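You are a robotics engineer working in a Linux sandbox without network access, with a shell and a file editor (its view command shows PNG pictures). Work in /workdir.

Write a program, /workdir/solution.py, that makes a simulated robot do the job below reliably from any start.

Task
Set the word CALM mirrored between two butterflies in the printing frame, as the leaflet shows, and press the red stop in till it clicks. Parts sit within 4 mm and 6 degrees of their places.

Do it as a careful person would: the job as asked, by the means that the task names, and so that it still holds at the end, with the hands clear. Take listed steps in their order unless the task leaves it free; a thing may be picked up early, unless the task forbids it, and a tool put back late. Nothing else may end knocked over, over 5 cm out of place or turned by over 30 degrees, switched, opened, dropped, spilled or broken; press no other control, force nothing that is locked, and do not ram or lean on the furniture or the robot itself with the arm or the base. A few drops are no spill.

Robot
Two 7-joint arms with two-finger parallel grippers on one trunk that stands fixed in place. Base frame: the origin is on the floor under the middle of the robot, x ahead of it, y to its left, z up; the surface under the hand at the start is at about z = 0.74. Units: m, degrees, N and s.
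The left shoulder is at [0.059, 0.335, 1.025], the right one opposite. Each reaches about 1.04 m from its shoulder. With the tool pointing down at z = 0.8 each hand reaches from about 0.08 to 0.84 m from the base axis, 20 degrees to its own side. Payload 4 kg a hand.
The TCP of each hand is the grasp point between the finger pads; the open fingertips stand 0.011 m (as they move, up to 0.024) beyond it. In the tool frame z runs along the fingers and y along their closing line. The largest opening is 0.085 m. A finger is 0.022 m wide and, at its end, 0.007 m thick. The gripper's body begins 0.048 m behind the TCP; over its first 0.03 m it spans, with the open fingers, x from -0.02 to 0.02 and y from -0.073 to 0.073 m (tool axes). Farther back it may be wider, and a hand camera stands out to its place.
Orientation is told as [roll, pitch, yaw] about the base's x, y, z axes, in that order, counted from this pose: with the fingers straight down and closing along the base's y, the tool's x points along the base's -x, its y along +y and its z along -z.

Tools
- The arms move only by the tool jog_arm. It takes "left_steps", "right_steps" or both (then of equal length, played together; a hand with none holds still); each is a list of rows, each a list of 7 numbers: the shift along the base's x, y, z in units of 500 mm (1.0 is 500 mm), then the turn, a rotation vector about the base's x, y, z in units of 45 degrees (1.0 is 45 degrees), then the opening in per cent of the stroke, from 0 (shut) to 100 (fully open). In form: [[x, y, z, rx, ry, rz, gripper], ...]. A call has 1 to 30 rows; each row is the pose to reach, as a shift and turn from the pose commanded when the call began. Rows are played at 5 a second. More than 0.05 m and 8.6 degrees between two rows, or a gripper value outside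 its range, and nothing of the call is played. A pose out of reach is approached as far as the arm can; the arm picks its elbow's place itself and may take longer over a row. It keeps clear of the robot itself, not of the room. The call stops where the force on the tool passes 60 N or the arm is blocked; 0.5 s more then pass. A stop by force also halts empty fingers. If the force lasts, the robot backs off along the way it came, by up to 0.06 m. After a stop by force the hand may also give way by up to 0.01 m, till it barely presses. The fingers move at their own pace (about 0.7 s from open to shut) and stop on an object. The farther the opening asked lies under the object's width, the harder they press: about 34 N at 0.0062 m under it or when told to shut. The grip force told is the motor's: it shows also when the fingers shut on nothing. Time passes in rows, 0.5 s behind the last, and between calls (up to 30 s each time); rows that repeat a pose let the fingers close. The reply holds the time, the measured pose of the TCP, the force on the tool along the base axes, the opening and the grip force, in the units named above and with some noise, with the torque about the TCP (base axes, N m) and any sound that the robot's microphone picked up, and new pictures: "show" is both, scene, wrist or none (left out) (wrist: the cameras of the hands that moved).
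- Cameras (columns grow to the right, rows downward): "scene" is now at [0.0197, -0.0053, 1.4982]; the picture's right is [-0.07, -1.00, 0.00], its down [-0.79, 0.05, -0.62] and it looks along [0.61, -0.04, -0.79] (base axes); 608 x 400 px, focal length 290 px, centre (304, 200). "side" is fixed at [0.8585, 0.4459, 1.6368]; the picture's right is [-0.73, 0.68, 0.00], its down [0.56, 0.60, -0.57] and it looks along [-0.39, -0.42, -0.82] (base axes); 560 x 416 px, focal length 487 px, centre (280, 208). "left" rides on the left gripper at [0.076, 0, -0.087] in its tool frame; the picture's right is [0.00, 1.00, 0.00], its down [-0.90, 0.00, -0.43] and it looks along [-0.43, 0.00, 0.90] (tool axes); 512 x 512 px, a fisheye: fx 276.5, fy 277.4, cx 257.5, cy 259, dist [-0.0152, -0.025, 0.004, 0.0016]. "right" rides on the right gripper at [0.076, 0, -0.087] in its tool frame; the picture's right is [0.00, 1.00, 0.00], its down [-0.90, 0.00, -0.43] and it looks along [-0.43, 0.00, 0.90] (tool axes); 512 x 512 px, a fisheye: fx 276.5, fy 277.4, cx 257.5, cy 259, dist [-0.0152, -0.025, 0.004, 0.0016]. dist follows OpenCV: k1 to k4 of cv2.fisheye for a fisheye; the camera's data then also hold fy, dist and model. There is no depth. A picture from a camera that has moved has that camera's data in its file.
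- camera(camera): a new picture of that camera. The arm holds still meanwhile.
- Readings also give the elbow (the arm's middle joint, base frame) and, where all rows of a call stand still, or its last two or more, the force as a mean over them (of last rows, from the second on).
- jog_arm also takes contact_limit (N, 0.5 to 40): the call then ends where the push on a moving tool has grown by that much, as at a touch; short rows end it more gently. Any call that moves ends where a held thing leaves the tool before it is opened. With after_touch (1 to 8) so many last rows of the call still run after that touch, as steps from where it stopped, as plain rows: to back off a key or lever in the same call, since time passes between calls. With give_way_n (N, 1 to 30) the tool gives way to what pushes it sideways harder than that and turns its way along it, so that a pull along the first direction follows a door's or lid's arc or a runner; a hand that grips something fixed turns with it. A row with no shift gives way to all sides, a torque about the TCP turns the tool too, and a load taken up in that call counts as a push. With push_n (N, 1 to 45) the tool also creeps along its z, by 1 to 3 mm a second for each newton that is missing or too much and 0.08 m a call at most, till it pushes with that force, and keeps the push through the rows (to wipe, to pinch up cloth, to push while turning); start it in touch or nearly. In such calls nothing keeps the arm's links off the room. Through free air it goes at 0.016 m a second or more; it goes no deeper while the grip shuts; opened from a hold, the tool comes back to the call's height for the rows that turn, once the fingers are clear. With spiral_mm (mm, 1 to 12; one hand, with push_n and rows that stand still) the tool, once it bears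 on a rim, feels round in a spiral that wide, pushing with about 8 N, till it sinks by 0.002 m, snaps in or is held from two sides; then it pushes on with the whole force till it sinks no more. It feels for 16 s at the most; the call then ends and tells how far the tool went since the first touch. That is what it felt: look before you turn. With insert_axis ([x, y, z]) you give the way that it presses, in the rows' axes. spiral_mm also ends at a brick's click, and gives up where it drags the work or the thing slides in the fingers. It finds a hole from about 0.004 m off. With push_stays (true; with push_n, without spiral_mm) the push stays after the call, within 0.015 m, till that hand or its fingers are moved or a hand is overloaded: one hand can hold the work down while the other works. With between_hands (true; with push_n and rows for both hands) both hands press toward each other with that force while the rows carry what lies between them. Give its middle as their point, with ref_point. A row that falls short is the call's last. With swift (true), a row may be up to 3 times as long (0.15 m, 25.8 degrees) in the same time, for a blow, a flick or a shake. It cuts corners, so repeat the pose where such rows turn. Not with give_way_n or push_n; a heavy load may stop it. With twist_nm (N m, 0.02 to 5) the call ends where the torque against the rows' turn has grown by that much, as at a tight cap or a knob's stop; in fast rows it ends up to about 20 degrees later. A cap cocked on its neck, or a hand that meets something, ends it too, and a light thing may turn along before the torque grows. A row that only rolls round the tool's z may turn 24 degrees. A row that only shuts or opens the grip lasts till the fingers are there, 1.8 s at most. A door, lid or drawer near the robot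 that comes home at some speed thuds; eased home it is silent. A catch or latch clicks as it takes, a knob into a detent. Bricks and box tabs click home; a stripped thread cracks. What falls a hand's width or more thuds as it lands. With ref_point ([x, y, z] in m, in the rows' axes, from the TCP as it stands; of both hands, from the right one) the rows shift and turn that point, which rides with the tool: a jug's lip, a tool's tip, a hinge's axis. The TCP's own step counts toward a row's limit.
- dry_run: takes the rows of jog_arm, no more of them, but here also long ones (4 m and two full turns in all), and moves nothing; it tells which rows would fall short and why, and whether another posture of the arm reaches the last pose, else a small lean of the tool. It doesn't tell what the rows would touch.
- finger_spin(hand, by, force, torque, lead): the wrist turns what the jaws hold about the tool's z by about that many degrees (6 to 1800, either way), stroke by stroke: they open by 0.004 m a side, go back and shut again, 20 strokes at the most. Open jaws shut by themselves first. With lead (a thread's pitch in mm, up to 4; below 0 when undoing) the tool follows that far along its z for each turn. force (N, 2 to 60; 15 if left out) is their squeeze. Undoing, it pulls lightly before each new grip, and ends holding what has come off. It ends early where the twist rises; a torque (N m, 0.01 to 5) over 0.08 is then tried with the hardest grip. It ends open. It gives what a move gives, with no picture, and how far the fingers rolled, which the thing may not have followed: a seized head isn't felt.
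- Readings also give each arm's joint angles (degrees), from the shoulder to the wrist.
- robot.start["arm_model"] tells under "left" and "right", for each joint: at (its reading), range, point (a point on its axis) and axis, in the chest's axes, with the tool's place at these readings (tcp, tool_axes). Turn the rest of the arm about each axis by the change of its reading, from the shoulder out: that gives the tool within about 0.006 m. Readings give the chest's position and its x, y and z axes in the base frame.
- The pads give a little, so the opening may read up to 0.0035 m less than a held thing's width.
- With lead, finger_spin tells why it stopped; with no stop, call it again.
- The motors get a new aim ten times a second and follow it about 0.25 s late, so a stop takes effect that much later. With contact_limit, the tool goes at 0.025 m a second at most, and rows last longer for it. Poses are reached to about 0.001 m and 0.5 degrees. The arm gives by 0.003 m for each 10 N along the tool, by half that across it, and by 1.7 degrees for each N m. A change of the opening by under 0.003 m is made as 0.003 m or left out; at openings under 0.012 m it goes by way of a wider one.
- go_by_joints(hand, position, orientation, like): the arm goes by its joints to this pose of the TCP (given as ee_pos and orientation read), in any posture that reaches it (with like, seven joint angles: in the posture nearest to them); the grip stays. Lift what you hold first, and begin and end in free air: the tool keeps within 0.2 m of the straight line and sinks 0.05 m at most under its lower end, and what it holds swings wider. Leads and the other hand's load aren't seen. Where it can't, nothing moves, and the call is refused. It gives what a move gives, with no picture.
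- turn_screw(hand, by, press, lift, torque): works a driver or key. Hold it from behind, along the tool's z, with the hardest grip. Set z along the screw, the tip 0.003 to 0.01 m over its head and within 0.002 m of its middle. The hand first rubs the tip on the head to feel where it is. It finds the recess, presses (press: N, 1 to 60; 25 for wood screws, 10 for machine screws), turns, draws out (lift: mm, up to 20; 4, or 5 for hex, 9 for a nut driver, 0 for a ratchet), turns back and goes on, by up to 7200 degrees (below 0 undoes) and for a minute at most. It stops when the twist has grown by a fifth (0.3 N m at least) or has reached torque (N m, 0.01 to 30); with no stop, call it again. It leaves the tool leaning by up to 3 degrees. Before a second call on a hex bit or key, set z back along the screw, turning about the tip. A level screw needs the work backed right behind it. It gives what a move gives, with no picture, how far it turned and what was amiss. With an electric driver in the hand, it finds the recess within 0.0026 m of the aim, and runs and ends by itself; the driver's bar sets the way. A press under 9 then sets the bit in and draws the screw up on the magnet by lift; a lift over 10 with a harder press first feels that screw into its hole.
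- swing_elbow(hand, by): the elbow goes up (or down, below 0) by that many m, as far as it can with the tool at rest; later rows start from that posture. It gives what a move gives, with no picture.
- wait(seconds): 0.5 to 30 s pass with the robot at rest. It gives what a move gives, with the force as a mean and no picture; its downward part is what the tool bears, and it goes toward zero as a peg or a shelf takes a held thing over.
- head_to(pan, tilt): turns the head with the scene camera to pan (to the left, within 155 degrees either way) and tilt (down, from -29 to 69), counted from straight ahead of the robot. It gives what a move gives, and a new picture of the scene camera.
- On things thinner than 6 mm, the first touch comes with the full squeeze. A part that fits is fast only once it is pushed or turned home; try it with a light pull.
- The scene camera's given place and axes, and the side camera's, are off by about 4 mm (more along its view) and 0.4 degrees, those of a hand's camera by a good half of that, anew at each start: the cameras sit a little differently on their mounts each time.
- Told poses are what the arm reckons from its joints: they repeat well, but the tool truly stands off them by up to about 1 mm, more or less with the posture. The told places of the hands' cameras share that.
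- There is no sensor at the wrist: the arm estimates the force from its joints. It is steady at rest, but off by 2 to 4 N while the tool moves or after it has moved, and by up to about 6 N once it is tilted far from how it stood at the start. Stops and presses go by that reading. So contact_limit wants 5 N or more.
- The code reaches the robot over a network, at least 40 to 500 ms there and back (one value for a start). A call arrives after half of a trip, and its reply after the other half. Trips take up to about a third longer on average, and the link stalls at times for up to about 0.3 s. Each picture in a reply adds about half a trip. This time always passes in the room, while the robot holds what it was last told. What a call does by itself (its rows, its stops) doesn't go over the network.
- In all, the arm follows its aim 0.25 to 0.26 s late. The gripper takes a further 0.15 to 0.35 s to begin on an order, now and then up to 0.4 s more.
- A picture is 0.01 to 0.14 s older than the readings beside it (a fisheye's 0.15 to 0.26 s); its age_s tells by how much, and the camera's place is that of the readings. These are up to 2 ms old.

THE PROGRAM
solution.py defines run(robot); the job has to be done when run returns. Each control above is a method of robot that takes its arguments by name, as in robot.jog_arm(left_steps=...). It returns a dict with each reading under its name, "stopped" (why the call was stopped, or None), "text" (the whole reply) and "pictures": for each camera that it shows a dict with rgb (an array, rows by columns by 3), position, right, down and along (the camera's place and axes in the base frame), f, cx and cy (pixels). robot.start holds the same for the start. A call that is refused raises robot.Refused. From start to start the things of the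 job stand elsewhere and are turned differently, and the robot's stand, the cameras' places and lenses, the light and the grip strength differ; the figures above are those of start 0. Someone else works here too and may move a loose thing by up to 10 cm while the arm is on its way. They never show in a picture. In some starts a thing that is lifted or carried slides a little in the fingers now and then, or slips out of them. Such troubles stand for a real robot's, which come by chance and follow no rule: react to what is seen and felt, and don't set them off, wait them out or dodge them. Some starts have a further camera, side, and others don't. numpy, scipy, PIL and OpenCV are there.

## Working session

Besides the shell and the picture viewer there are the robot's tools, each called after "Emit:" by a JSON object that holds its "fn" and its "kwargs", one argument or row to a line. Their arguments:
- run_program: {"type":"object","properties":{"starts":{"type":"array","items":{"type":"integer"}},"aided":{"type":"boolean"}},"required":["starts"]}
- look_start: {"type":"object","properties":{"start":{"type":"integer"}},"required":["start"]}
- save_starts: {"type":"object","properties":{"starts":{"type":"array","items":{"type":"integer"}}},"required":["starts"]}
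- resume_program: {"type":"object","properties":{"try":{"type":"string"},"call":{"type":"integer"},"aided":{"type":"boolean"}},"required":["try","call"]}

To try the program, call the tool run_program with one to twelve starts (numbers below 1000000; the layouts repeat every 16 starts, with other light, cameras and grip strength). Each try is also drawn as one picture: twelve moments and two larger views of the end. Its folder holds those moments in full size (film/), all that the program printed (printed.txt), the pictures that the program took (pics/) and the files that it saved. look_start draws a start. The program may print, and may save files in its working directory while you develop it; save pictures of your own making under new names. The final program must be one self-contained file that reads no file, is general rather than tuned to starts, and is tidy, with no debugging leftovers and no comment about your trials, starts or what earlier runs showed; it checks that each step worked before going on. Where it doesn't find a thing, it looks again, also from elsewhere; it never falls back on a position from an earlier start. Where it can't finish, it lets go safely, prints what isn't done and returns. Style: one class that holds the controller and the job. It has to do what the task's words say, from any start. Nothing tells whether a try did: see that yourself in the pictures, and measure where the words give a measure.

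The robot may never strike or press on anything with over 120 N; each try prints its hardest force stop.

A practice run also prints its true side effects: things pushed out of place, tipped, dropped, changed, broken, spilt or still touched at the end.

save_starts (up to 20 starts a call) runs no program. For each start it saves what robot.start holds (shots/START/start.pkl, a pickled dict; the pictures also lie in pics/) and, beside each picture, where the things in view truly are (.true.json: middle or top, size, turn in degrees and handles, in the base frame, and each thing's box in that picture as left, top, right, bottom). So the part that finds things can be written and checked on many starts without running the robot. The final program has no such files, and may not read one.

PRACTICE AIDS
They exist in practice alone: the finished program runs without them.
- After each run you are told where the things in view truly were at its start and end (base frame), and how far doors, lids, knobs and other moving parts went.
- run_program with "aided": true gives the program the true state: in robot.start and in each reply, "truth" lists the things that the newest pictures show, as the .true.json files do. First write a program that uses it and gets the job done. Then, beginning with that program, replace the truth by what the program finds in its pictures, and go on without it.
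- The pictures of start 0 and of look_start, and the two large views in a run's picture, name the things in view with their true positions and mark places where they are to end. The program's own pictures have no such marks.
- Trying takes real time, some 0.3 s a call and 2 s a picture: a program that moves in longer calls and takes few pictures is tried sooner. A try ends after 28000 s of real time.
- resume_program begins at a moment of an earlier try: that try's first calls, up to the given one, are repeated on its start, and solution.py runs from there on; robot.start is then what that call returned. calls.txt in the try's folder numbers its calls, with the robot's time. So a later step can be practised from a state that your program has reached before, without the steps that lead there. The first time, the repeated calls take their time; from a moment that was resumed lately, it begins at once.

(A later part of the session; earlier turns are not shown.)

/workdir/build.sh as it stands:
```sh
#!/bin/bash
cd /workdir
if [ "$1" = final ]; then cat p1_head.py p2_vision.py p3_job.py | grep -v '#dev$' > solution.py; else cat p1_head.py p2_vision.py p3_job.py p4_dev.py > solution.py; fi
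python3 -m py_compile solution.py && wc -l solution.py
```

```bash
cd /workdir; ./build.sh; python3 lint.py
```

```text
1552 solution.py
unused __init__
unused __init__
unused __getattr__
   nodoc unit   nodoc turn_vector   nodoc inverse   nodoc carry   nodoc heading   nodoc grid   nodoc relief   nodoc project   nodoc correlation   nodoc straight_path   nodoc shifted   nodoc tilt   nodoc lies_flat   nodoc grip_width   nodoc box_of   nodoc run   nodoc note   nodoc describe   nodoc keep   nodoc run   nodoc __init__   nodoc measured   nodoc tool   nodoc gap   nodoc nudge   nodoc park_joints   nodoc set_fingers   nodoc park   nodoc nearer_hand   nodoc on_frame   nodoc nearest_part   nodoc run   nodoc __init__   nodoc __getattr__   nodoc shown   nodoc worth_a_look   nodoc rank   nodoc fit   nodoc off_seat   nodoc go   nodoc call
long [(778, 205), (1051, 202), (1212, 194), (1269, 209), (1522, 157), (1537, 182), (1538, 227)]
['            if not self.reading["stopped"] and (np.linalg.norm(off[:3, 3]) > 0.002 or np.linalg.norm(turn_vector(off[:3, :3])) > 1.5): note("OFF", off[:3, 3] * 1000, turn_vector(off[:3, :3]), limits)  #dev', '        note("dry", hand, reply["text"])  #dev', '        keep(view, self)  #dev', '            note("scene", frame[:3, 3], heading(frame[:, 0]), frame_score, leaflet[:3, 3], heading(leaflet[:, 0]), leaflet_score)  #dev', '                note("shelf", self.shelf[0][1, 3] - SHELF_HALF[1])  #dev', '            note("frame", pose[:3, 3] * 1000, heading(pose[:, 0]), score)  #dev', '        note("  found", [describe(fit) for fit in found[:2]])  #dev', '            note("mount", hand, mount[:3, 3] * 1000, score)  #dev', '        note("inspected", self.nearest_part(point, 0.025) and describe(self.nearest_part(point, 0.025)), self.board and (self.board[0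][:3, 3] - point, self.board[1], heading(self.board[0][:, 0])))  #dev', '                    note("plan", plan.hand, plan.to_frame, plan.cost, plan.opening, "grip", plan.grip[:3, 1], plan.grip[:3, 2], plan.grip[:3, 3] * 1000, plan.goal[:3, 3], plan.goal[2, :3])  #dev', '        note("last look", describe(last), (pose[:3, 3] - plan.pose[:3, 3]) * 1000)  #dev', '        note("gripped", (between - inverse(plan.grip)[:3, 3]) * 1000, self.gap * 1000)  #dev', '        for f in (sunk, swung): moved = inverse(view.tool) @ f.pose; note("held", f is best, f.score, (moved[:3, 3] - self.held.pose[:3, 3]) * 1000, turn_vector(moved[:3, :3] @ self.held.pose[:3, :3].T))  #dev', '        note("put down", (self.tool[:3, 3] - tool[:3, 3]) * 1000)  #dev', '            note("above", off_seat() * 1000, "lowest", lowest * 1000)  #dev', '            note("entry", off_seat() * 1000)  #dev', '            note("lowered", off_seat() * 1000)  #dev', '            note("slid", off_seat() * 1000)  #dev', '        note("seated", off_seat() * 1000)  #dev', '        note("sits", index, describe(fit), off[:3, 3] * 1000, turn_vector(off[:3, :3]))  #dev', '                note("press", force, (self.tool[:3, 3] - pose[:3, 3]) * 1000, self.clicked)  #dev', '        note("=====", LINE[index], self.reading["time"])  #dev', '                note("TROUBLE", trouble)  #dev', '            note("parts", *["\\n   " + describe(part) for part in self.parts])  #dev', '            note("GIVE UP", traceback.format_exc())  #dev', 'import pickle, time as _time, traceback', 'def note(*a):', 'def describe(f):', 'def keep(view, job):', '    _VIEWS.append(dict(view=view, call=_NOW[1], hand=job.hand, frame=job.frame, held=job.held and dict(vars(job.held)), line=len(job.line), truth=_TRUTH[0]))', '    note("snap", len(_VIEWS) - 1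)', '            _TRUTH[0] = r.get("truth")', '            if r.get("heard"): note("HEARD", r["heard"])', '            if name == "go_by_joints": note("   joints", kw["hand"], np.round(r[kw["hand"] + "_joint angles"]), r["stopped"])', '                note("   .", h[0], len(kw[h + "_steps"]), {k: v for k, v in kw.items() if "steps" not in k} or "", np.array(r[h + "_ee_pos"]) * 1000, np.array(r[h + "_orientation"]),', '        note(traceback.format_exc()); print(traceback.format_exc()[-600:])', '    open("log.txt", "w").write("\\n".join(_LOG))', '    pickle.dump(_VIEWS, open("views.pkl", "wb"))']
```

Emit:
{"fn": "run_program", "kwargs": {
  "starts": [208,209,210,211,212,213,214,215,216,217,218,219],
  "aided": false
}}

```text
start 208: the program ran to its end; ended at 808 s after 428 calls; force stops 0; side effects: none; picture: runs/034_start208/film.png
truly, at the start (base frame, m): printing frame middle [0.607, -0.094, 0.75], turned 155.0 degrees; butterfly ornament middle [0.694, 0.245, 0.757], turned -172.0 degrees; letter m block middle [0.507, 0.182, 0.758], turned 4.0 degrees; letter l block middle [0.556, -0.239, 0.758], turned -32.0 degrees; letter a block middle [0.551, 0.386, 0.757], turned 3.0 degrees; letter c block middle [0.485, -0.283, 0.758], turned -1.0 degrees; butterfly ornament middle [0.602, -0.432, 0.758], turned -114.0 degrees; end stop middle [0.531, -0.431, 0.754], turned 57.0 degrees; type board middle [0.581, 0.267, 0.743], turned -96.0 degrees; sorts board middle [0.589, -0.339, 0.743], turned -93.0 degrees; letter e block middle [0.633, 0.281, 0.758], turned -101.0 degrees; letter p block middle [0.642, -0.368, 0.758], turned -89.0 degrees
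truly, at the end (base frame, m): printing frame middle [0.608, -0.095, 0.75], turned 155.0 degrees; butterfly ornament middle [0.555, -0.069, 0.762], turned 155.0 degrees; letter m block middle [0.648, -0.114, 0.762], turned 155.0 degrees; letter l block middle [0.625, -0.103, 0.762], turned 155.0 degrees; letter a block middle [0.604, -0.093, 0.762], turned 155.0 degrees; letter c block middle [0.581, -0.082, 0.762], turned 155.0 degrees; butterfly ornament middle [0.678, -0.127, 0.762], turned 155.0 degrees; end stop middle [0.53, -0.058, 0.762], turned -25.0 degrees; sorts board middle [0.589, -0.339, 0.743], turned -93.0 degrees; type board middle [0.581, 0.267, 0.743], turned -96.0 degrees; letter p block middle [0.642, -0.368, 0.758], turned -89.0 degrees; letter e block middle [0.633, 0.281, 0.758], turned -101.0 degrees
Trying again: the M isn't where it was.
Trying again: the stop doesn't click this way up.
The line is set and the stop has clicked.
time [808.1, 428] cpu 49

start 209: the program ran to its end; ended at 787 s after 460 calls; force stops 0; side effects: none; picture: runs/034_start209/film.png
truly, at the start (base frame, m): printing frame middle [0.674, -0.058, 0.75], turned 131.0 degrees; butterfly ornament middle [0.755, 0.246, 0.752], turned 83.0 degrees; letter m block middle [0.599, 0.344, 0.752], turned 155.0 degrees; letter l block middle [0.573, -0.399, 0.758], turned 117.0 degrees; letter a block middle [0.522, 0.247, 0.758], turned 100.0 degrees; letter c block middle [0.748, -0.367, 0.756], turned 136.0 degrees; butterfly ornament middle [0.523, -0.453, 0.756], turned 79.0 degrees; end stop middle [0.652, -0.47, 0.754], turned -97.0 degrees; letter e block middle [0.665, 0.216, 0.758], turned -100.0 degrees; type board middle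 [0.613, 0.2, 0.743], turned -95.0 degrees; sorts board middle [0.631, -0.354, 0.743], turned -101.0 degrees; letter p block middle [0.68, -0.389, 0.758], turned -97.0 degrees
truly, at the end (base frame, m): printing frame middle [0.674, -0.058, 0.75], turned 131.0 degrees; butterfly ornament middle [0.725, -0.116, 0.762], turned 131.0 degrees; letter m block middle [0.703, -0.092, 0.762], turned 131.0 degrees; letter l block middle [0.687, -0.073, 0.762], turned 131.0 degrees; letter a block middle [0.671, -0.055, 0.762], turned 131.0 degrees; letter c block middle [0.654, -0.036, 0.762], turned 131.0 degrees; butterfly ornament middle [0.635, -0.014, 0.762], turned 131.0 degrees; end stop middle [0.617, 0.006, 0.762], turned -49.0 degrees; sorts board middle [0.631, -0.354, 0.743], turned -101.0 degrees; type board middle [0.613, 0.2, 0.743], turned -95.0 degrees; letter p block middle [0.68, -0.389, 0.758], turned -97.0 degrees; letter e block middle [0.665, 0.216, 0.758], turned -100.0 degrees
Trying again: the butterfly isn't where it was.
Trying again: the butterfly slipped out of the fingers.
Trying again: the stop doesn't click this way up.
The line is set and the stop has clicked.
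time [787.4, 460] cpu 62

start 210: the program ran to its end; ended at 612 s after 353 calls; force stops 0; side effects: none; picture: runs/034_start210/film.png
truly, at the start (base frame, m): printing frame middle [0.602, -0.124, 0.75], turned -10.0 degrees; butterfly ornament middle [0.602, 0.159, 0.758], turned -146.0 degrees; letter m block middle [0.635, 0.253, 0.758], turned -118.0 degrees; letter l block middle [0.478, -0.446, 0.758], turned 100.0 degrees; letter a block middle [0.495, 0.138, 0.758], turned -99.0 degrees; letter c block middle [0.501, -0.329, 0.758], turned 46.0 degrees; butterfly ornament middle [0.712, -0.365, 0.752], turned 87.0 degrees; end stop middle [0.548, -0.489, 0.754], turned -69.0 degrees; type board middle [0.574, 0.203, 0.743], turned -116.0 degrees; letter e block middle [0.628, 0.199, 0.758], turned -121.0 degrees; sorts board middle [0.569, -0.428, 0.743], turned -94.0 degrees; letter p block middle [0.622, -0.457, 0.758], turned -90.0 degrees; wood type leaflet middle [0.861, -0.169, 0.873], turned -85.0 degrees
truly, at the end (base frame, m): printing frame middle [0.602, -0.124, 0.75], turned -10.0 degrees; butterfly ornament middle [0.525, -0.111, 0.762], turned -10.0 degrees; letter m block middle [0.558, -0.116, 0.762], turned -10.0 degrees; letter l block middle [0.583, -0.121, 0.762], turned -10.0 degrees; letter a block middle [0.606, -0.125, 0.762], turned -10.0 degrees; letter c block middle [0.631, -0.129, 0.762], turned -10.0 degrees; butterfly ornament middle [0.66, -0.134, 0.762], turned -10.0 degrees; end stop middle [0.686, -0.139, 0.762], turned -9.0 degrees; sorts board middle [0.569, -0.428, 0.743], turned -94.0 degrees; letter p block middle [0.622, -0.457, 0.758], turned -90.0 degrees; type board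 middle [0.574, 0.203, 0.743], turned -116.0 degrees; letter e block middle [0.628, 0.199, 0.758], turned -121.0 degrees
Trying again: the M isn't where it was.
Trying again: the stop slipped out of the fingers.
The line is set and the stop has clicked.
time [611.7, 353] cpu 52

start 211: the program ran to its end; ended at 440 s after 251 calls; force stops 0; side effects: none; picture: runs/034_start211/film.png
truly, at the start (base frame, m): printing frame middle [0.657, 0.018, 0.75], turned -2.0 degrees; butterfly ornament middle [0.619, 0.201, 0.758], turned 56.0 degrees; letter m block middle [0.652, 0.359, 0.758], turned -103.0 degrees; letter l block middle [0.76, -0.27, 0.758], turned 166.0 degrees; letter a block middle [0.712, 0.166, 0.758], turned 103.0 degrees; letter c block middle [0.59, -0.379, 0.758], turned -34.0 degrees; butterfly ornament middle [0.583, -0.253, 0.758], turned 12.0 degrees; end stop middle [0.631, -0.44, 0.757], turned -89.0 degrees; type board middle [0.697, 0.25, 0.743], turned -95.0 degrees; letter e block middle [0.748, 0.265, 0.758], turned -100.0 degrees; sorts board middle [0.679, -0.358, 0.743], turned -89.0 degrees
truly, at the end (base frame, m): printing frame middle [0.657, 0.018, 0.75], turned -2.0 degrees; butterfly ornament middle [0.58, 0.021, 0.762], turned -2.0 degrees; letter m block middle [0.612, 0.019, 0.762], turned -2.0 degrees; letter l block middle [0.638, 0.019, 0.762], turned -2.0 degrees; letter a block middle [0.661, 0.018, 0.762], turned -2.0 degrees; letter c block middle [0.687, 0.018, 0.762], turned -2.0 degrees; butterfly ornament middle [0.716, 0.017, 0.762], turned -2.0 degrees; end stop middle [0.743, 0.016, 0.762], turned 178.0 degrees; sorts board middle [0.679, -0.358, 0.743], turned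 -89.0 degrees; type board middle [0.697, 0.25, 0.743], turned -95.0 degrees; letter p block middle [0.735, -0.382, 0.758], turned -85.0 degrees
The line is set and the stop has clicked.
time [440.1, 251] cpu 32

start 212: the program ran to its end; ended at 664 s after 379 calls; force stops 0; side effects: none; picture: runs/034_start212/film.png
truly, at the start (base frame, m): printing frame middle [0.636, 0.018, 0.75], turned -171.0 degrees; butterfly ornament middle [0.796, 0.196, 0.756], turned -97.0 degrees; letter m block middle [0.657, 0.4, 0.758], turned -139.0 degrees; letter l block middle [0.731, -0.371, 0.758], turned -59.0 degrees; letter a block middle [0.58, 0.318, 0.756], turned -100.0 degrees; letter c block middle [0.573, -0.221, 0.755], turned 126.0 degrees; butterfly ornament middle [0.678, -0.379, 0.758], turned 91.0 degrees; end stop middle [0.622, -0.347, 0.754], turned -121.0 degrees; type board middle [0.695, 0.296, 0.743], turned -100.0 degrees; letter e block middle [0.748, 0.307, 0.758], turned -105.0 degrees; sorts board middle [0.692, -0.272, 0.743], turned -92.0 degrees
truly, at the end (base frame, m): printing frame middle [0.636, 0.018, 0.75], turned -171.0 degrees; butterfly ornament middle [0.713, 0.029, 0.762], turned -171.0 degrees; letter m block middle [0.68, 0.025, 0.762], turned -171.0 degrees; letter l block middle [0.655, 0.021, 0.762], turned -171.0 degrees; letter a block middle [0.632, 0.017, 0.762], turned -171.0 degrees; letter c block middle [0.607, 0.014, 0.762], turned -171.0 degrees; butterfly ornament middle [0.578, 0.009, 0.762], turned -172.0 degrees; end stop middle [0.551, 0.005, 0.762], turned 9.0 degrees; type board middle [0.696, 0.296, 0.743], turned -100.0 degrees; sorts board middle [0.692, -0.272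, 0.743], turned -92.0 degrees; letter p block middle [0.746, -0.299, 0.758], turned -88.0 degrees; letter e block middle [0.748, 0.307, 0.758], turned -105.0 degrees
Trying again: the butterfly isn't where it was.
Trying again: the L slipped out of the fingers.
The line is set and the stop has clicked.
time [664.5, 379] cpu 59

start 213: the program ran to its end; ended at 1915 s after 864 calls; force stops 0; side effects: none; picture: runs/034_start213/film.png
truly, at the start (base frame, m): printing frame middle [0.705, -0.173, 0.75], turned 27.0 degrees; butterfly ornament middle [0.605, 0.123, 0.758], turned -84.0 degrees; letter m block middle [0.699, 0.18, 0.758], turned 156.0 degrees; letter l block middle [0.767, -0.526, 0.758], turned 139.0 degrees; letter a block middle [0.593, 0.202, 0.758], turned -130.0 degrees; letter c block middle [0.675, -0.481, 0.758], turned 8.0 degrees; butterfly ornament middle [0.627, -0.437, 0.758], turned -166.0 degrees; end stop middle [0.653, -0.58, 0.754], turned -55.0 degrees; type board middle [0.667, 0.111, 0.743], turned -97.0 degrees; letter e block middle [0.72, 0.125, 0.758], turned -102.0 degrees; sorts board middle [0.687, -0.458, 0.743], turned -71.0 degrees
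truly, at the end (base frame, m): printing frame middle [0.704, -0.173, 0.75], turned 27.0 degrees; butterfly ornament middle [0.773, -0.137, 0.762], turned 27.0 degrees; letter m block middle [0.665, -0.193, 0.762], turned 27.0 degrees; letter l block middle [0.688, -0.182, 0.762], turned 27.0 degrees; letter a block middle [0.708, -0.171, 0.762], turned 27.0 degrees; letter c block middle [0.734, -0.158, 0.762], turned 26.0 degrees; butterfly ornament middle [0.636, -0.208, 0.762], turned 27.0 degrees; end stop middle [0.466, -0.038, 0.748], turned -78.0 degrees; sorts board middle [0.687, -0.458, 0.743], turned -71.0 degrees
Trying again: the A slipped out of the fingers.
Trying again: the stop didn't go into the slot.
Trying again: the stop met something over the slot.
Trying again: the stop met something over the slot.
Trying again: the stop met something over the slot.
Trying again: the stop met something over the slot.
Trying again: the stop met something over the slot.
Trying again: the stop met something over the slot.
Trying again: the stop met something over the slot.
Trying again: the stop met something over the slot.
Trying again: the stop met something over the slot.
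Trying again: the stop met something over the slot.
Trying again: the stop met something over the slot.
Trying again: the stop met something over the slot.
Trying again: the stop met something over the slot.
Trying again: the stop met something over the slot.
Not done: the stop couldn't be set. Not known to be set: stop.
While clearing the hands: the stop slipped out of the fingers.
time [1915.1, 864] cpu 202

start 214: the program ran to its end; ended at 635 s after 365 calls; force stops 0; side effects: none; picture: runs/034_start214/film.png
truly, at the start (base frame, m): printing frame middle [0.608, -0.191, 0.75], turned 133.0 degrees; butterfly ornament middle [0.705, 0.022, 0.758], turned 139.0 degrees; letter m block middle [0.591, 0.151, 0.758], turned -110.0 degrees; letter l block middle [0.557, -0.351, 0.756], turned -12.0 degrees; letter a block middle [0.533, 0.231, 0.758], turned 179.0 degrees; letter c block middle [0.575, -0.453, 0.758], turned -7.0 degrees; butterfly ornament middle [0.683, -0.552, 0.758], turned 139.0 degrees; end stop middle [0.608, -0.563, 0.754], turned -164.0 degrees; sorts board middle [0.642, -0.47, 0.743], turned -90.0 degrees; type board middle [0.628, 0.118, 0.743], turned -92.0 degrees; letter p block middle [0.697, -0.495, 0.758], turned -86.0 degrees; letter e block middle [0.679, 0.136, 0.758], turned -97.0 degrees
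truly, at the end (base frame, m): printing frame middle [0.608, -0.191, 0.75], turned 133.0 degrees; butterfly ornament middle [0.568, -0.148, 0.762], turned 133.0 degrees; letter m block middle [0.639, -0.224, 0.762], turned 133.0 degrees; letter l block middle [0.621, -0.205, 0.762], turned 133.0 degrees; letter a block middle [0.605, -0.188, 0.762], turned 133.0 degrees; letter c block middle [0.588, -0.17, 0.762], turned 133.0 degrees; butterfly ornament middle [0.662, -0.247, 0.762], turned 133.0 degrees; end stop middle [0.549, -0.129, 0.762], turned -46.0 degrees; sorts board middle [0.642, -0.47, 0.743], turned -90.0 degrees; letter p block middle [0.697, -0.495, 0.758], turned -86.0 degrees; type board middle [0.628, 0.118, 0.743], turned -92.0 degrees; letter e block middle [0.679, 0.136, 0.758], turned -97.0 degrees
Trying again: the butterfly isn't where it was.
The line is set and the stop has clicked.
time [634.6, 365] cpu 37

start 215: the program ran to its end; ended at 506 s after 278 calls; force stops 0; side effects: none; picture: runs/034_start215/film.png
truly, at the start (base frame, m): printing frame middle [0.601, -0.011, 0.75], turned -72.0 degrees; butterfly ornament middle [0.601, 0.379, 0.758], turned 32.0 degrees; letter m block middle [0.657, 0.208, 0.758], turned -109.0 degrees; letter l block middle [0.543, -0.337, 0.758], turned -60.0 degrees; letter a block middle [0.473, 0.2, 0.754], turned 6.0 degrees; letter c block middle [0.64, -0.224, 0.758], turned 111.0 degrees; butterfly ornament middle [0.504, -0.414, 0.756], turned 116.0 degrees; end stop middle [0.605, -0.44, 0.754], turned -92.0 degrees; sorts board middle [0.617, -0.335, 0.743], turned -86.0 degrees; letter p block middle [0.674, -0.356, 0.758], turned -82.0 degrees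; type board middle [0.591, 0.281, 0.743], turned -86.0 degrees; letter e block middle [0.639, 0.305, 0.758], turned -91.0 degrees; wood type leaflet middle [0.847, 0.05, 0.873], turned -85.0 degrees
truly, at the end (base frame, m): printing frame middle [0.601, -0.011, 0.75], turned -72.0 degrees; butterfly ornament middle [0.577, 0.063, 0.762], turned -72.0 degrees; letter m block middle [0.587, 0.032, 0.762], turned -72.0 degrees; letter l block middle [0.595, 0.008, 0.762], turned -72.0 degrees; letter a block middle [0.602, -0.015, 0.762], turned -72.0 degrees; letter c block middle [0.61, -0.039, 0.762], turned -72.0 degrees; butterfly ornament middle [0.619, -0.067, 0.762], turned -72.0 degrees; end stop middle [0.628, -0.092, 0.762], turned 108.0 degrees; type board middle [0.591, 0.281, 0.743], turned -86.0 degrees; sorts board middle [0.617, -0.335, 0.743], turned -86.0 degrees; letter e block middle [0.639, 0.305, 0.758], turned -91.0 degrees; letter p block middle [0.674, -0.356, 0.758], turned -82.0 degrees
The line is set and the stop has clicked.
time [505.5, 278] cpu 37

start 216: the program ran to its end; ended at 1244 s after 689 calls; force stops 0; side effects: none; picture: runs/034_start216/film.png
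truly, at the start (base frame, m): printing frame middle [0.655, -0.079, 0.75], turned -136.0 degrees; butterfly ornament middle [0.679, 0.166, 0.758], turned -156.0 degrees; letter m block middle [0.574, 0.39, 0.757], turned 45.0 degrees; letter l block middle [0.524, -0.379, 0.755], turned 34.0 degrees; letter a block middle [0.638, 0.395, 0.755], turned 99.0 degrees; letter c block middle [0.544, -0.308, 0.758], turned 107.0 degrees; butterfly ornament middle [0.718, -0.312, 0.758], turned 170.0 degrees; end stop middle [0.633, -0.41, 0.754], turned 22.0 degrees; type board middle [0.629, 0.272, 0.743], turned -94.0 degrees; letter e block middle [0.68, 0.288, 0.758], turned -99.0 degrees; sorts board middle [0.644, -0.33, 0.743], turned -91.0 degrees
truly, at the end (base frame, m): printing frame middle [0.655, -0.079, 0.75], turned -136.0 degrees; butterfly ornament middle [0.71, -0.025, 0.762], turned -136.0 degrees; letter m block middle [0.687, -0.048, 0.762], turned -136.0 degrees; letter l block middle [0.669, -0.066, 0.762], turned -136.0 degrees; letter a block middle [0.652, -0.082, 0.762], turned -136.0 degrees; letter c block middle [0.634, -0.1, 0.762], turned -136.0 degrees; butterfly ornament middle [0.613, -0.12, 0.762], turned -136.0 degrees; end stop middle [0.593, -0.139, 0.762], turned -135.0 degrees; type board middle [0.629, 0.272, 0.743], turned -94.0 degrees; sorts board middle [0.644, -0.33, 0.743], turned -91.0 degrees; letter e block middle [0.68, 0.288, 0.758], turned -99.0 degrees; letter p block middle [0.699, -0.356, 0.758], turned -88.0 degrees
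Trying again: the A slipped out of the fingers.
Trying again: the stop slipped out of the fingers.
Trying again: the stop doesn't click this way up.
Trying again: the stop doesn't click this way up.
Trying again: the stop doesn't click this way up.
Trying again: the stop slipped out of the fingers.
The line is set and the stop has clicked.
time [1244.1, 689] cpu 100

start 217: the program ran to its end; ended at 447 s after 265 calls; force stops 0; side effects: none; picture: runs/034_start217/film.png
truly, at the start (base frame, m): printing frame middle [0.645, 0.011, 0.75], turned 116.0 degrees; butterfly ornament middle [0.562, 0.22, 0.758], turned 108.0 degrees; letter m block middle [0.758, 0.166, 0.752], turned 25.0 degrees; letter l block middle [0.546, -0.358, 0.758], turned -87.0 degrees; letter a block middle [0.657, 0.389, 0.758], turned -135.0 degrees; letter c block middle [0.677, -0.274, 0.758], turned 11.0 degrees; butterfly ornament middle [0.616, -0.296, 0.758], turned 57.0 degrees; end stop middle [0.589, -0.406, 0.757], turned -79.0 degrees; type board middle [0.636, 0.292, 0.743], turned -90.0 degrees; letter e block middle [0.686, 0.312, 0.758], turned -95.0 degrees; sorts board middle [0.623, -0.318, 0.743], turned -79.0 degrees
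truly, at the end (base frame, m): printing frame middle [0.646, 0.01, 0.75], turned 116.0 degrees; butterfly ornament middle [0.62, 0.063, 0.762], turned 116.0 degrees; letter m block middle [0.665, -0.03, 0.762], turned 116.0 degrees; letter l block middle [0.654, -0.007, 0.762], turned 116.0 degrees; letter a block middle [0.644, 0.014, 0.762], turned 116.0 degrees; letter c block middle [0.633, 0.037, 0.762], turned 116.0 degrees; butterfly ornament middle [0.679, -0.059, 0.762], turned 116.0 degrees; end stop middle [0.608, 0.087, 0.762], turned -64.0 degrees; sorts board middle [0.623, -0.318, 0.743], turned -79.0 degrees; type board middle [0.636, 0.292, 0.743], turned -90.0 degrees; letter p block middle [0.681, -0.331, 0.758], turned -75.0 degrees; letter e block middle [0.686, 0.312, 0.758], turned -95.0 degrees
The line is set and the stop has clicked.
time [446.9, 265] cpu 33

start 218: the program ran to its end; ended at 907 s after 433 calls; force stops 0; side effects: none; picture: runs/034_start218/film.png
truly, at the start (base frame, m): printing frame middle [0.585, -0.086, 0.75], turned 56.0 degrees; butterfly ornament middle [0.685, 0.246, 0.758], turned -90.0 degrees; letter m block middle [0.558, 0.209, 0.758], turned 87.0 degrees; letter l block middle [0.618, -0.47, 0.758], turned -43.0 degrees; letter a block middle [0.468, 0.295, 0.756], turned -170.0 degrees; letter c block middle [0.625, -0.282, 0.758], turned 173.0 degrees; butterfly ornament middle [0.568, -0.271, 0.758], turned -60.0 degrees; end stop middle [0.486, -0.466, 0.754], turned -97.0 degrees; sorts board middle [0.574, -0.368, 0.743], turned -96.0 degrees; type board middle [0.587, 0.24, 0.743], turned -88.0 degrees; letter p block middle [0.626, -0.399, 0.758], turned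 -92.0 degrees; letter e block middle [0.636, 0.261, 0.758], turned -93.0 degrees; wood type leaflet middle [0.841, -0.046, 0.873], turned -83.0 degrees
truly, at the end (base frame, m): printing frame middle [0.585, -0.087, 0.75], turned 56.0 degrees; butterfly ornament middle [0.618, -0.038, 0.762], turned 55.0 degrees; letter m block middle [0.56, -0.123, 0.762], turned 56.0 degrees; letter l block middle [0.574, -0.102, 0.762], turned 55.0 degrees; letter a block middle [0.588, -0.083, 0.762], turned 55.0 degrees; letter c block middle [0.602, -0.062, 0.762], turned 55.0 degrees; butterfly ornament middle [0.542, -0.15, 0.762], turned 56.0 degrees; end stop middle [0.634, -0.016, 0.762], turned -124.0 degrees; sorts board middle [0.574, -0.368, 0.743], turned -96.0 degrees; letter p block middle [0.626, -0.399, 0.758], turned -92.0 degrees; type board middle [0.587, 0.24, 0.743], turned -88.0 degrees; letter e block middle [0.637, 0.261, 0.758], turned -93.0 degrees
Trying again: the M isn't where it was.
Trying again: the stop doesn't click this way up.
The line is set and the stop has clicked.
time [906.8, 433] cpu 58

start 219: the program ran to its end; ended at 522 s after 286 calls; force stops 0; side effects: none; picture: runs/034_start219/film.png
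truly, at the start (base frame, m): printing frame middle [0.604, 0.007, 0.75], turned 68.0 degrees; butterfly ornament middle [0.63, 0.266, 0.758], turned -88.0 degrees; letter m block middle [0.699, 0.191, 0.756], turned -25.0 degrees; letter l block middle [0.669, -0.407, 0.756], turned -141.0 degrees; letter a block middle [0.496, 0.23, 0.758], turned -159.0 degrees; letter c block middle [0.559, -0.368, 0.758], turned 7.0 degrees; butterfly ornament middle [0.587, -0.265, 0.758], turned -47.0 degrees; end stop middle [0.512, -0.406, 0.754], turned -136.0 degrees; type board middle [0.573, 0.285, 0.743], turned -86.0 degrees; letter e block middle [0.621, 0.308, 0.758], turned -91.0 degrees; sorts board middle [0.561, -0.36, 0.743], turned -119.0 degrees; letter p block middle [0.597, -0.408, 0.758], turned -115.0 degrees
truly, at the end (base frame, m): printing frame middle [0.604, 0.007, 0.75], turned 68.0 degrees; butterfly ornament middle [0.627, 0.061, 0.762], turned 68.0 degrees; letter m block middle [0.587, -0.034, 0.762], turned 68.0 degrees; letter l block middle [0.597, -0.011, 0.762], turned 68.0 degrees; letter a block middle [0.606, 0.011, 0.762], turned 68.0 degrees; letter c block middle [0.615, 0.035, 0.762], turned 68.0 degrees; butterfly ornament middle [0.575, -0.065, 0.762], turned 68.0 degrees; end stop middle [0.636, 0.086, 0.762], turned -112.0 degrees; sorts board middle [0.561, -0.36, 0.743], turned -119.0 degrees; letter p block middle [0.597, -0.408, 0.758], turned -115.0 degrees; type board middle [0.573, 0.285, 0.743], turned -86.0 degrees; letter e block middle [0.621, 0.308, 0.758], turned -91.0 degrees
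The line is set and the stop has clicked.
time [521.5, 286] cpu 36
```

```bash
cd /workdir; n=$(grep -n "sits 5" runs/034_start213/log.txt | head -1 | cut -d: -f1); m=$(grep -n "TROUBLE the stop didn't go" runs/034_start213/log.txt | head -1 | cut -d: -f1); sed -n "${n}p" runs/034_start213/log.txt; sed -n "$((m-62)),$((m+3))p" runs/034_start213/log.txt | grep -v "snap\|dry\|joints" | cut -c1-175
```

```text
[293 595s] sits 5 butterfly 0.86* [ 758.08 -146.83  760.46] yaw 26.9 tilt 0 [-0.23 -0.25 -0.1 ] [ 0.08 -0.14  0.23]
[323 658s]   found ['L 0.47* [434.59  25.34 752.77] yaw -64.1 tilt 88', 'A 0.38 [432.36  22.01 755.17] yaw -100.3 tilt 87']
[323 658s] inspected stop 0.69* [399.84 -23.23 750.69] yaw 149.3 tilt 0 None
[324 658s] plan right True 1.000 0.048 grip [-0. -1. -0.] [ 0.34  0.   -0.94] [ 1.02  0.   24.36] [ 0.78 -0.14  0.76] [ 0. -0.  1.]
[325 666s]    . r 12  [441.5   9.9 831.4] [  0.1  19.9 -30.4] F [ 1.2 -3.6  0.7] gap 47.9 q [  6  57 -49  80  23  64  97] E [ 0.41 -0.3   1.26]  
[327 669s]    . r 6  [411.4 -30.6 817.7] [  0.1  19.9 -30.4] F [1.1 0.2 0. ] gap 47.9 q [  1  54 -49  92  23  57  97] E [ 0.4  -0.33  1.28]  
[328 669s] last look stop 0.64* [399.9  -23.42 751.83] yaw 149.5 tilt 0 [ 0.06 -0.19  1.14]
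[330 672s]    . r 7 {'contact_limit': 7} [401.9 -25.1 787.6] [  0.1  19.9 -30.4] F [ 1.6 -0.6  3.3] gap 47.9 q [  3  56 -48  94  25  52  95] E [ 0.41 -0.32  1.26]  
[331 673s]    . r 4 {'contact_limit': 7} [398.8 -22.6 775.4] [  0.1  19.9 -30.4] F [0.6 0.4 1.7] gap 47.9 q [  4  57 -47  94  26  51  95] E [ 0.41 -0.31  1.26]  
[332 675s]    . r 2  [399.2 -22.7 775.8] [  0.1  19.9 -30.4] F [0.7 0.4 1.6] gap 30.1 q [  4  57 -47  94  26  51  95] E [ 0.41 -0.31  1.26]  
[332 675s] gripped [ 0.23  0.   -0.33] 30.100
[333 677s]    . r 6  [399.  -23.1 816.3] [  0.2  19.9 -30.4] F [ 1.5 -1.8 -1.5] gap 30.1 q [  2  54 -49  93  23  55  95] E [ 0.4  -0.32  1.28]  
[334 682s]    . r 20  [ 657.8 -181.8  854.2] [   1.2   18.5 -146.6] F [-0.4 -0.8 -0.4] gap 30.1 q [  3  42 -13  87   5  34  18] E [ 0.34 -0.32  1.34]  
[335 684s]    . r 4  [ 671.4 -189.8  856.3] [   0.2   20.  -153.1] F [ 0.3 -1.4 -0.3] gap 30.1 q [  4  42 -11  87   3  33  14] E [ 0.34 -0.32  1.34]  
[336 684s] frame [ 705.45 -172.84  760.6 ] 26.743 0.906
[337 687s]    . r 8  [ 780.7 -134.3  818.2] [   0.2   20.  -153.1] F [-0.8 -1.1  3.2] gap 30.1 q [10 59 -8 56  4 45 12] E [ 0.42 -0.27  1.24]  
[338 687s] held False 0.519 [-0.29 -0.1   1.24] [-0.  0.  0.]
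[338 687s] held True 0.738 [ 3.2   0.44 -2.89] [-0.   -1.27 -0.  ]
[338 687s] frame [ 705.47 -172.85  760.61] 26.727 0.902
[339 689s]    . r 2  [ 781.6 -133.8  810.3] [   0.1   21.1 -153.1] F [-1.6 -0.9  2.2] gap 30.1 q [10 59 -9 58  4 42 12] E [ 0.42 -0.28  1.24]  
[340 691s]    . r 5 {'contact_limit': 7} [ 782.2 -133.7  796.5] [   0.    21.1 -153.1] F [-0.9 -2.3  1.1] gap 30.1 q [10 60 -9 59  4 41 12] E [ 0.42 -0.28  1.23]  
[340 691s] above [ 3.63  0.02 14.25] lowest 4.271
[341 692s]    . r 4 {'contact_limit': 7} [ 780.4 -135.5  795.4] [   0.    21.2 -153.1] F [ 0.5 -1.1  0.9] gap 30.1 q [ 9 60 -9 60  4 40 12] E [ 0.42 -0.28  1.24]  
[341 692s] entry [ 1.25 -0.77 13.15]
[342 695s]    . r 7 {'contact_limit': 8} [ 779.7 -135.3  788.9] [   0.2   21.2 -153.1] F [ 1.4 -2.2  0.1] gap 30.1 q [ 9 60 -8 60  4 39 12] E [ 0.42 -0.28  1.23]  
[342 695s] lowered [ 0.71 -0.35  6.65]
[343 696s]    . r 5  [ 779.9 -134.9  797.2] [   0.    21.2 -153.1] F [ 0.2 -0.7 -2.8] gap 30.1 q [ 9 60 -9 60  4 40 12] E [ 0.42 -0.28  1.24]  
[343 696s] above [ 1.07 -0.01 14.95] lowest 4.271
[344 698s]    . r 4 {'contact_limit': 7} [ 779.2 -135.2  793.6] [   0.1   21.3 -153.1] F [ 1.4 -0.3 -1.4] gap 30.1 q [ 9 60 -9 60  4 40 12] E [ 0.42 -0.28  1.24]  
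[344 698s] entry [ 0.34 -0.   11.36]
[345 700s]    . r 5 {'contact_limit': 8} [ 779.3 -135.2  789.9] [   0.1   21.3 -153.1] F [ 2.6 -0.2 -0.1] gap 30.1 q [ 9 60 -9 60  4 39 12] E [ 0.42 -0.28  1.23]  
[345 700s] lowered [ 0.43 -0.05  7.66]
[346 702s]    . r 4  [ 779.4 -135.9  796.7] [   0.    21.3 -153.1] F [-0.2  0.  -3.5] gap 30.1 q [ 9 60 -9 60  4 40 12] E [ 0.42 -0.28  1.24]  
[346 702s] above [ 0.21 -0.68 14.46] lowest 4.271
[347 703s]    . r 4 {'contact_limit': 7} [ 778.4 -135.2  794.7] [   0.1   21.4 -153.1] F [ 0.8 -1.  -1.3] gap 30.1 q [ 9 60 -9 60  4 39 12] E [ 0.42 -0.28  1.24]  
[347 703s] entry [-0.34  0.36 12.46]
[348 705s]    . r 6 {'contact_limit': 8} [ 778.5 -135.1  789.4] [   0.1   21.4 -153.2] F [ 2.6 -1.2  1.3] gap 30.1 q [ 9 60 -9 60  4 39 12] E [ 0.42 -0.28  1.23]  
[348 705s] lowered [-0.2   0.4   7.16]
[349 707s]    . r 4  [ 777.7 -134.7  795.9] [   0.1   21.4 -153.1] F [ 1.8 -1.6 -2.4] gap 30.1 q [ 9 60 -9 60  4 39 12] E [ 0.42 -0.28  1.24]  
[349 707s] above [-0.74  1.12 13.66] lowest 4.271
[350 708s]    . r 3 {'contact_limit': 7} [ 778.3 -135.7  794.7] [   0.    21.4 -153.2] F [ 1.7 -1.7 -0.5] gap 30.1 q [ 9 60 -9 60  4 39 12] E [ 0.42 -0.28  1.24]  
[350 708s] entry [-0.65 -0.01 12.46]
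[351 710s]    . r 6 {'contact_limit': 8} [ 778.6 -135.5  790.3] [   0.1   21.4 -153.1] F [ 1.7 -1.6  1.7] gap 30.1 q [ 9 60 -9 60  4 39 12] E [ 0.42 -0.28  1.24]  
[351 710s] lowered [-0.29  0.    8.06]
[352 712s]    . r 4  [ 778.6 -135.4  794.9] [   0.    21.3 -153.1] F [ 0.8  0.3 -2.4] gap 30.1 q [ 9 60 -9 60  4 40 12] E [ 0.42 -0.28  1.24]  
[352 712s] above [-0.28  0.12 12.66] lowest 4.271
[353 714s]    . r 2 {'contact_limit': 7} [ 778.  -135.   794.8] [   0.1   21.3 -153.1] F [ 1.4 -0.9 -2. ] gap 30.1 q [ 9 60 -9 60  4 39 12] E [ 0.42 -0.28  1.24]  
[353 714s] entry [-0.64  0.72 12.56]
[354 716s]    . r 6 {'contact_limit': 8} [ 778.1 -135.1  790.3] [   0.1   21.3 -153.1] F [ 2.7 -1.2  0.8] gap 30.1 q [ 9 60 -9 60  4 39 12] E [ 0.42 -0.28  1.23]  
[354 716s] lowered [-0.59  0.58  8.06]
[355 717s]    . r 4  [ 777.7 -134.5  795.5] [   0.1   21.3 -153.1] F [ 2.2 -1.9 -2.2] gap 30.1 q [ 9 60 -9 60  4 39 12] E [ 0.42 -0.28  1.24]  
[355 717s] above [-0.68  1.3  13.26] lowest 4.271
[356 719s]    . r 3 {'contact_limit': 7} [ 779.1 -136.5  795.2] [   0.    21.3 -153.1] F [ 0.6 -1.3 -0.7] gap 30.1 q [ 9 60 -9 60  4 40 12] E [ 0.42 -0.28  1.24]  
[356 719s] entry [-0.33 -1.08 12.96]
[357 721s]    . r 7 {'contact_limit': 8} [ 779.2 -136.2  794.6] [   0.    21.2 -153.2] F [-0.4 -1.7 -0.3] gap 30.1 q [ 9 60 -9 60  4 40 12] E [ 0.42 -0.28  1.24] stopped in ro
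[357 721s] lowered [-0.14 -0.86 12.35]
[358 722s]    . r 2  [ 779.3 -137.2  795.8] [   0.    21.2 -153.2] F [-0.1 -1.1 -1.2] gap 30.1 q [ 9 60 -9 60  4 40 12] E [ 0.42 -0.28  1.24]  
[358 722s] TROUBLE the stop didn't go into the slot
[359 725s]    . r 7  [ 778.3 -137.5  827. ] [   0.    21.1 -153.1] F [-2.8 -2.8 -4.2] gap 30.1 q [ 9 58 -9 59  4 44 12] E [ 0.41 -0.28  1.25]  
[360 731s]    . r 20  [436.7 -35.3 827. ] [ -2.1  18.  -42. ] F [ 2.7 -0.5  0.1] gap 30.1 q [  3  52 -45  89  19  57  91] E [ 0.39 -0.32  1.29]  
[361 732s]    . r 5  [400.8 -24.6 810.9] [  0.   21.3 -29.7] F [-1.  -0.9  2.2] gap 30.1 q [  2  54 -48  92  21  56  98] E [ 0.4  -0.32  1.27]  
```

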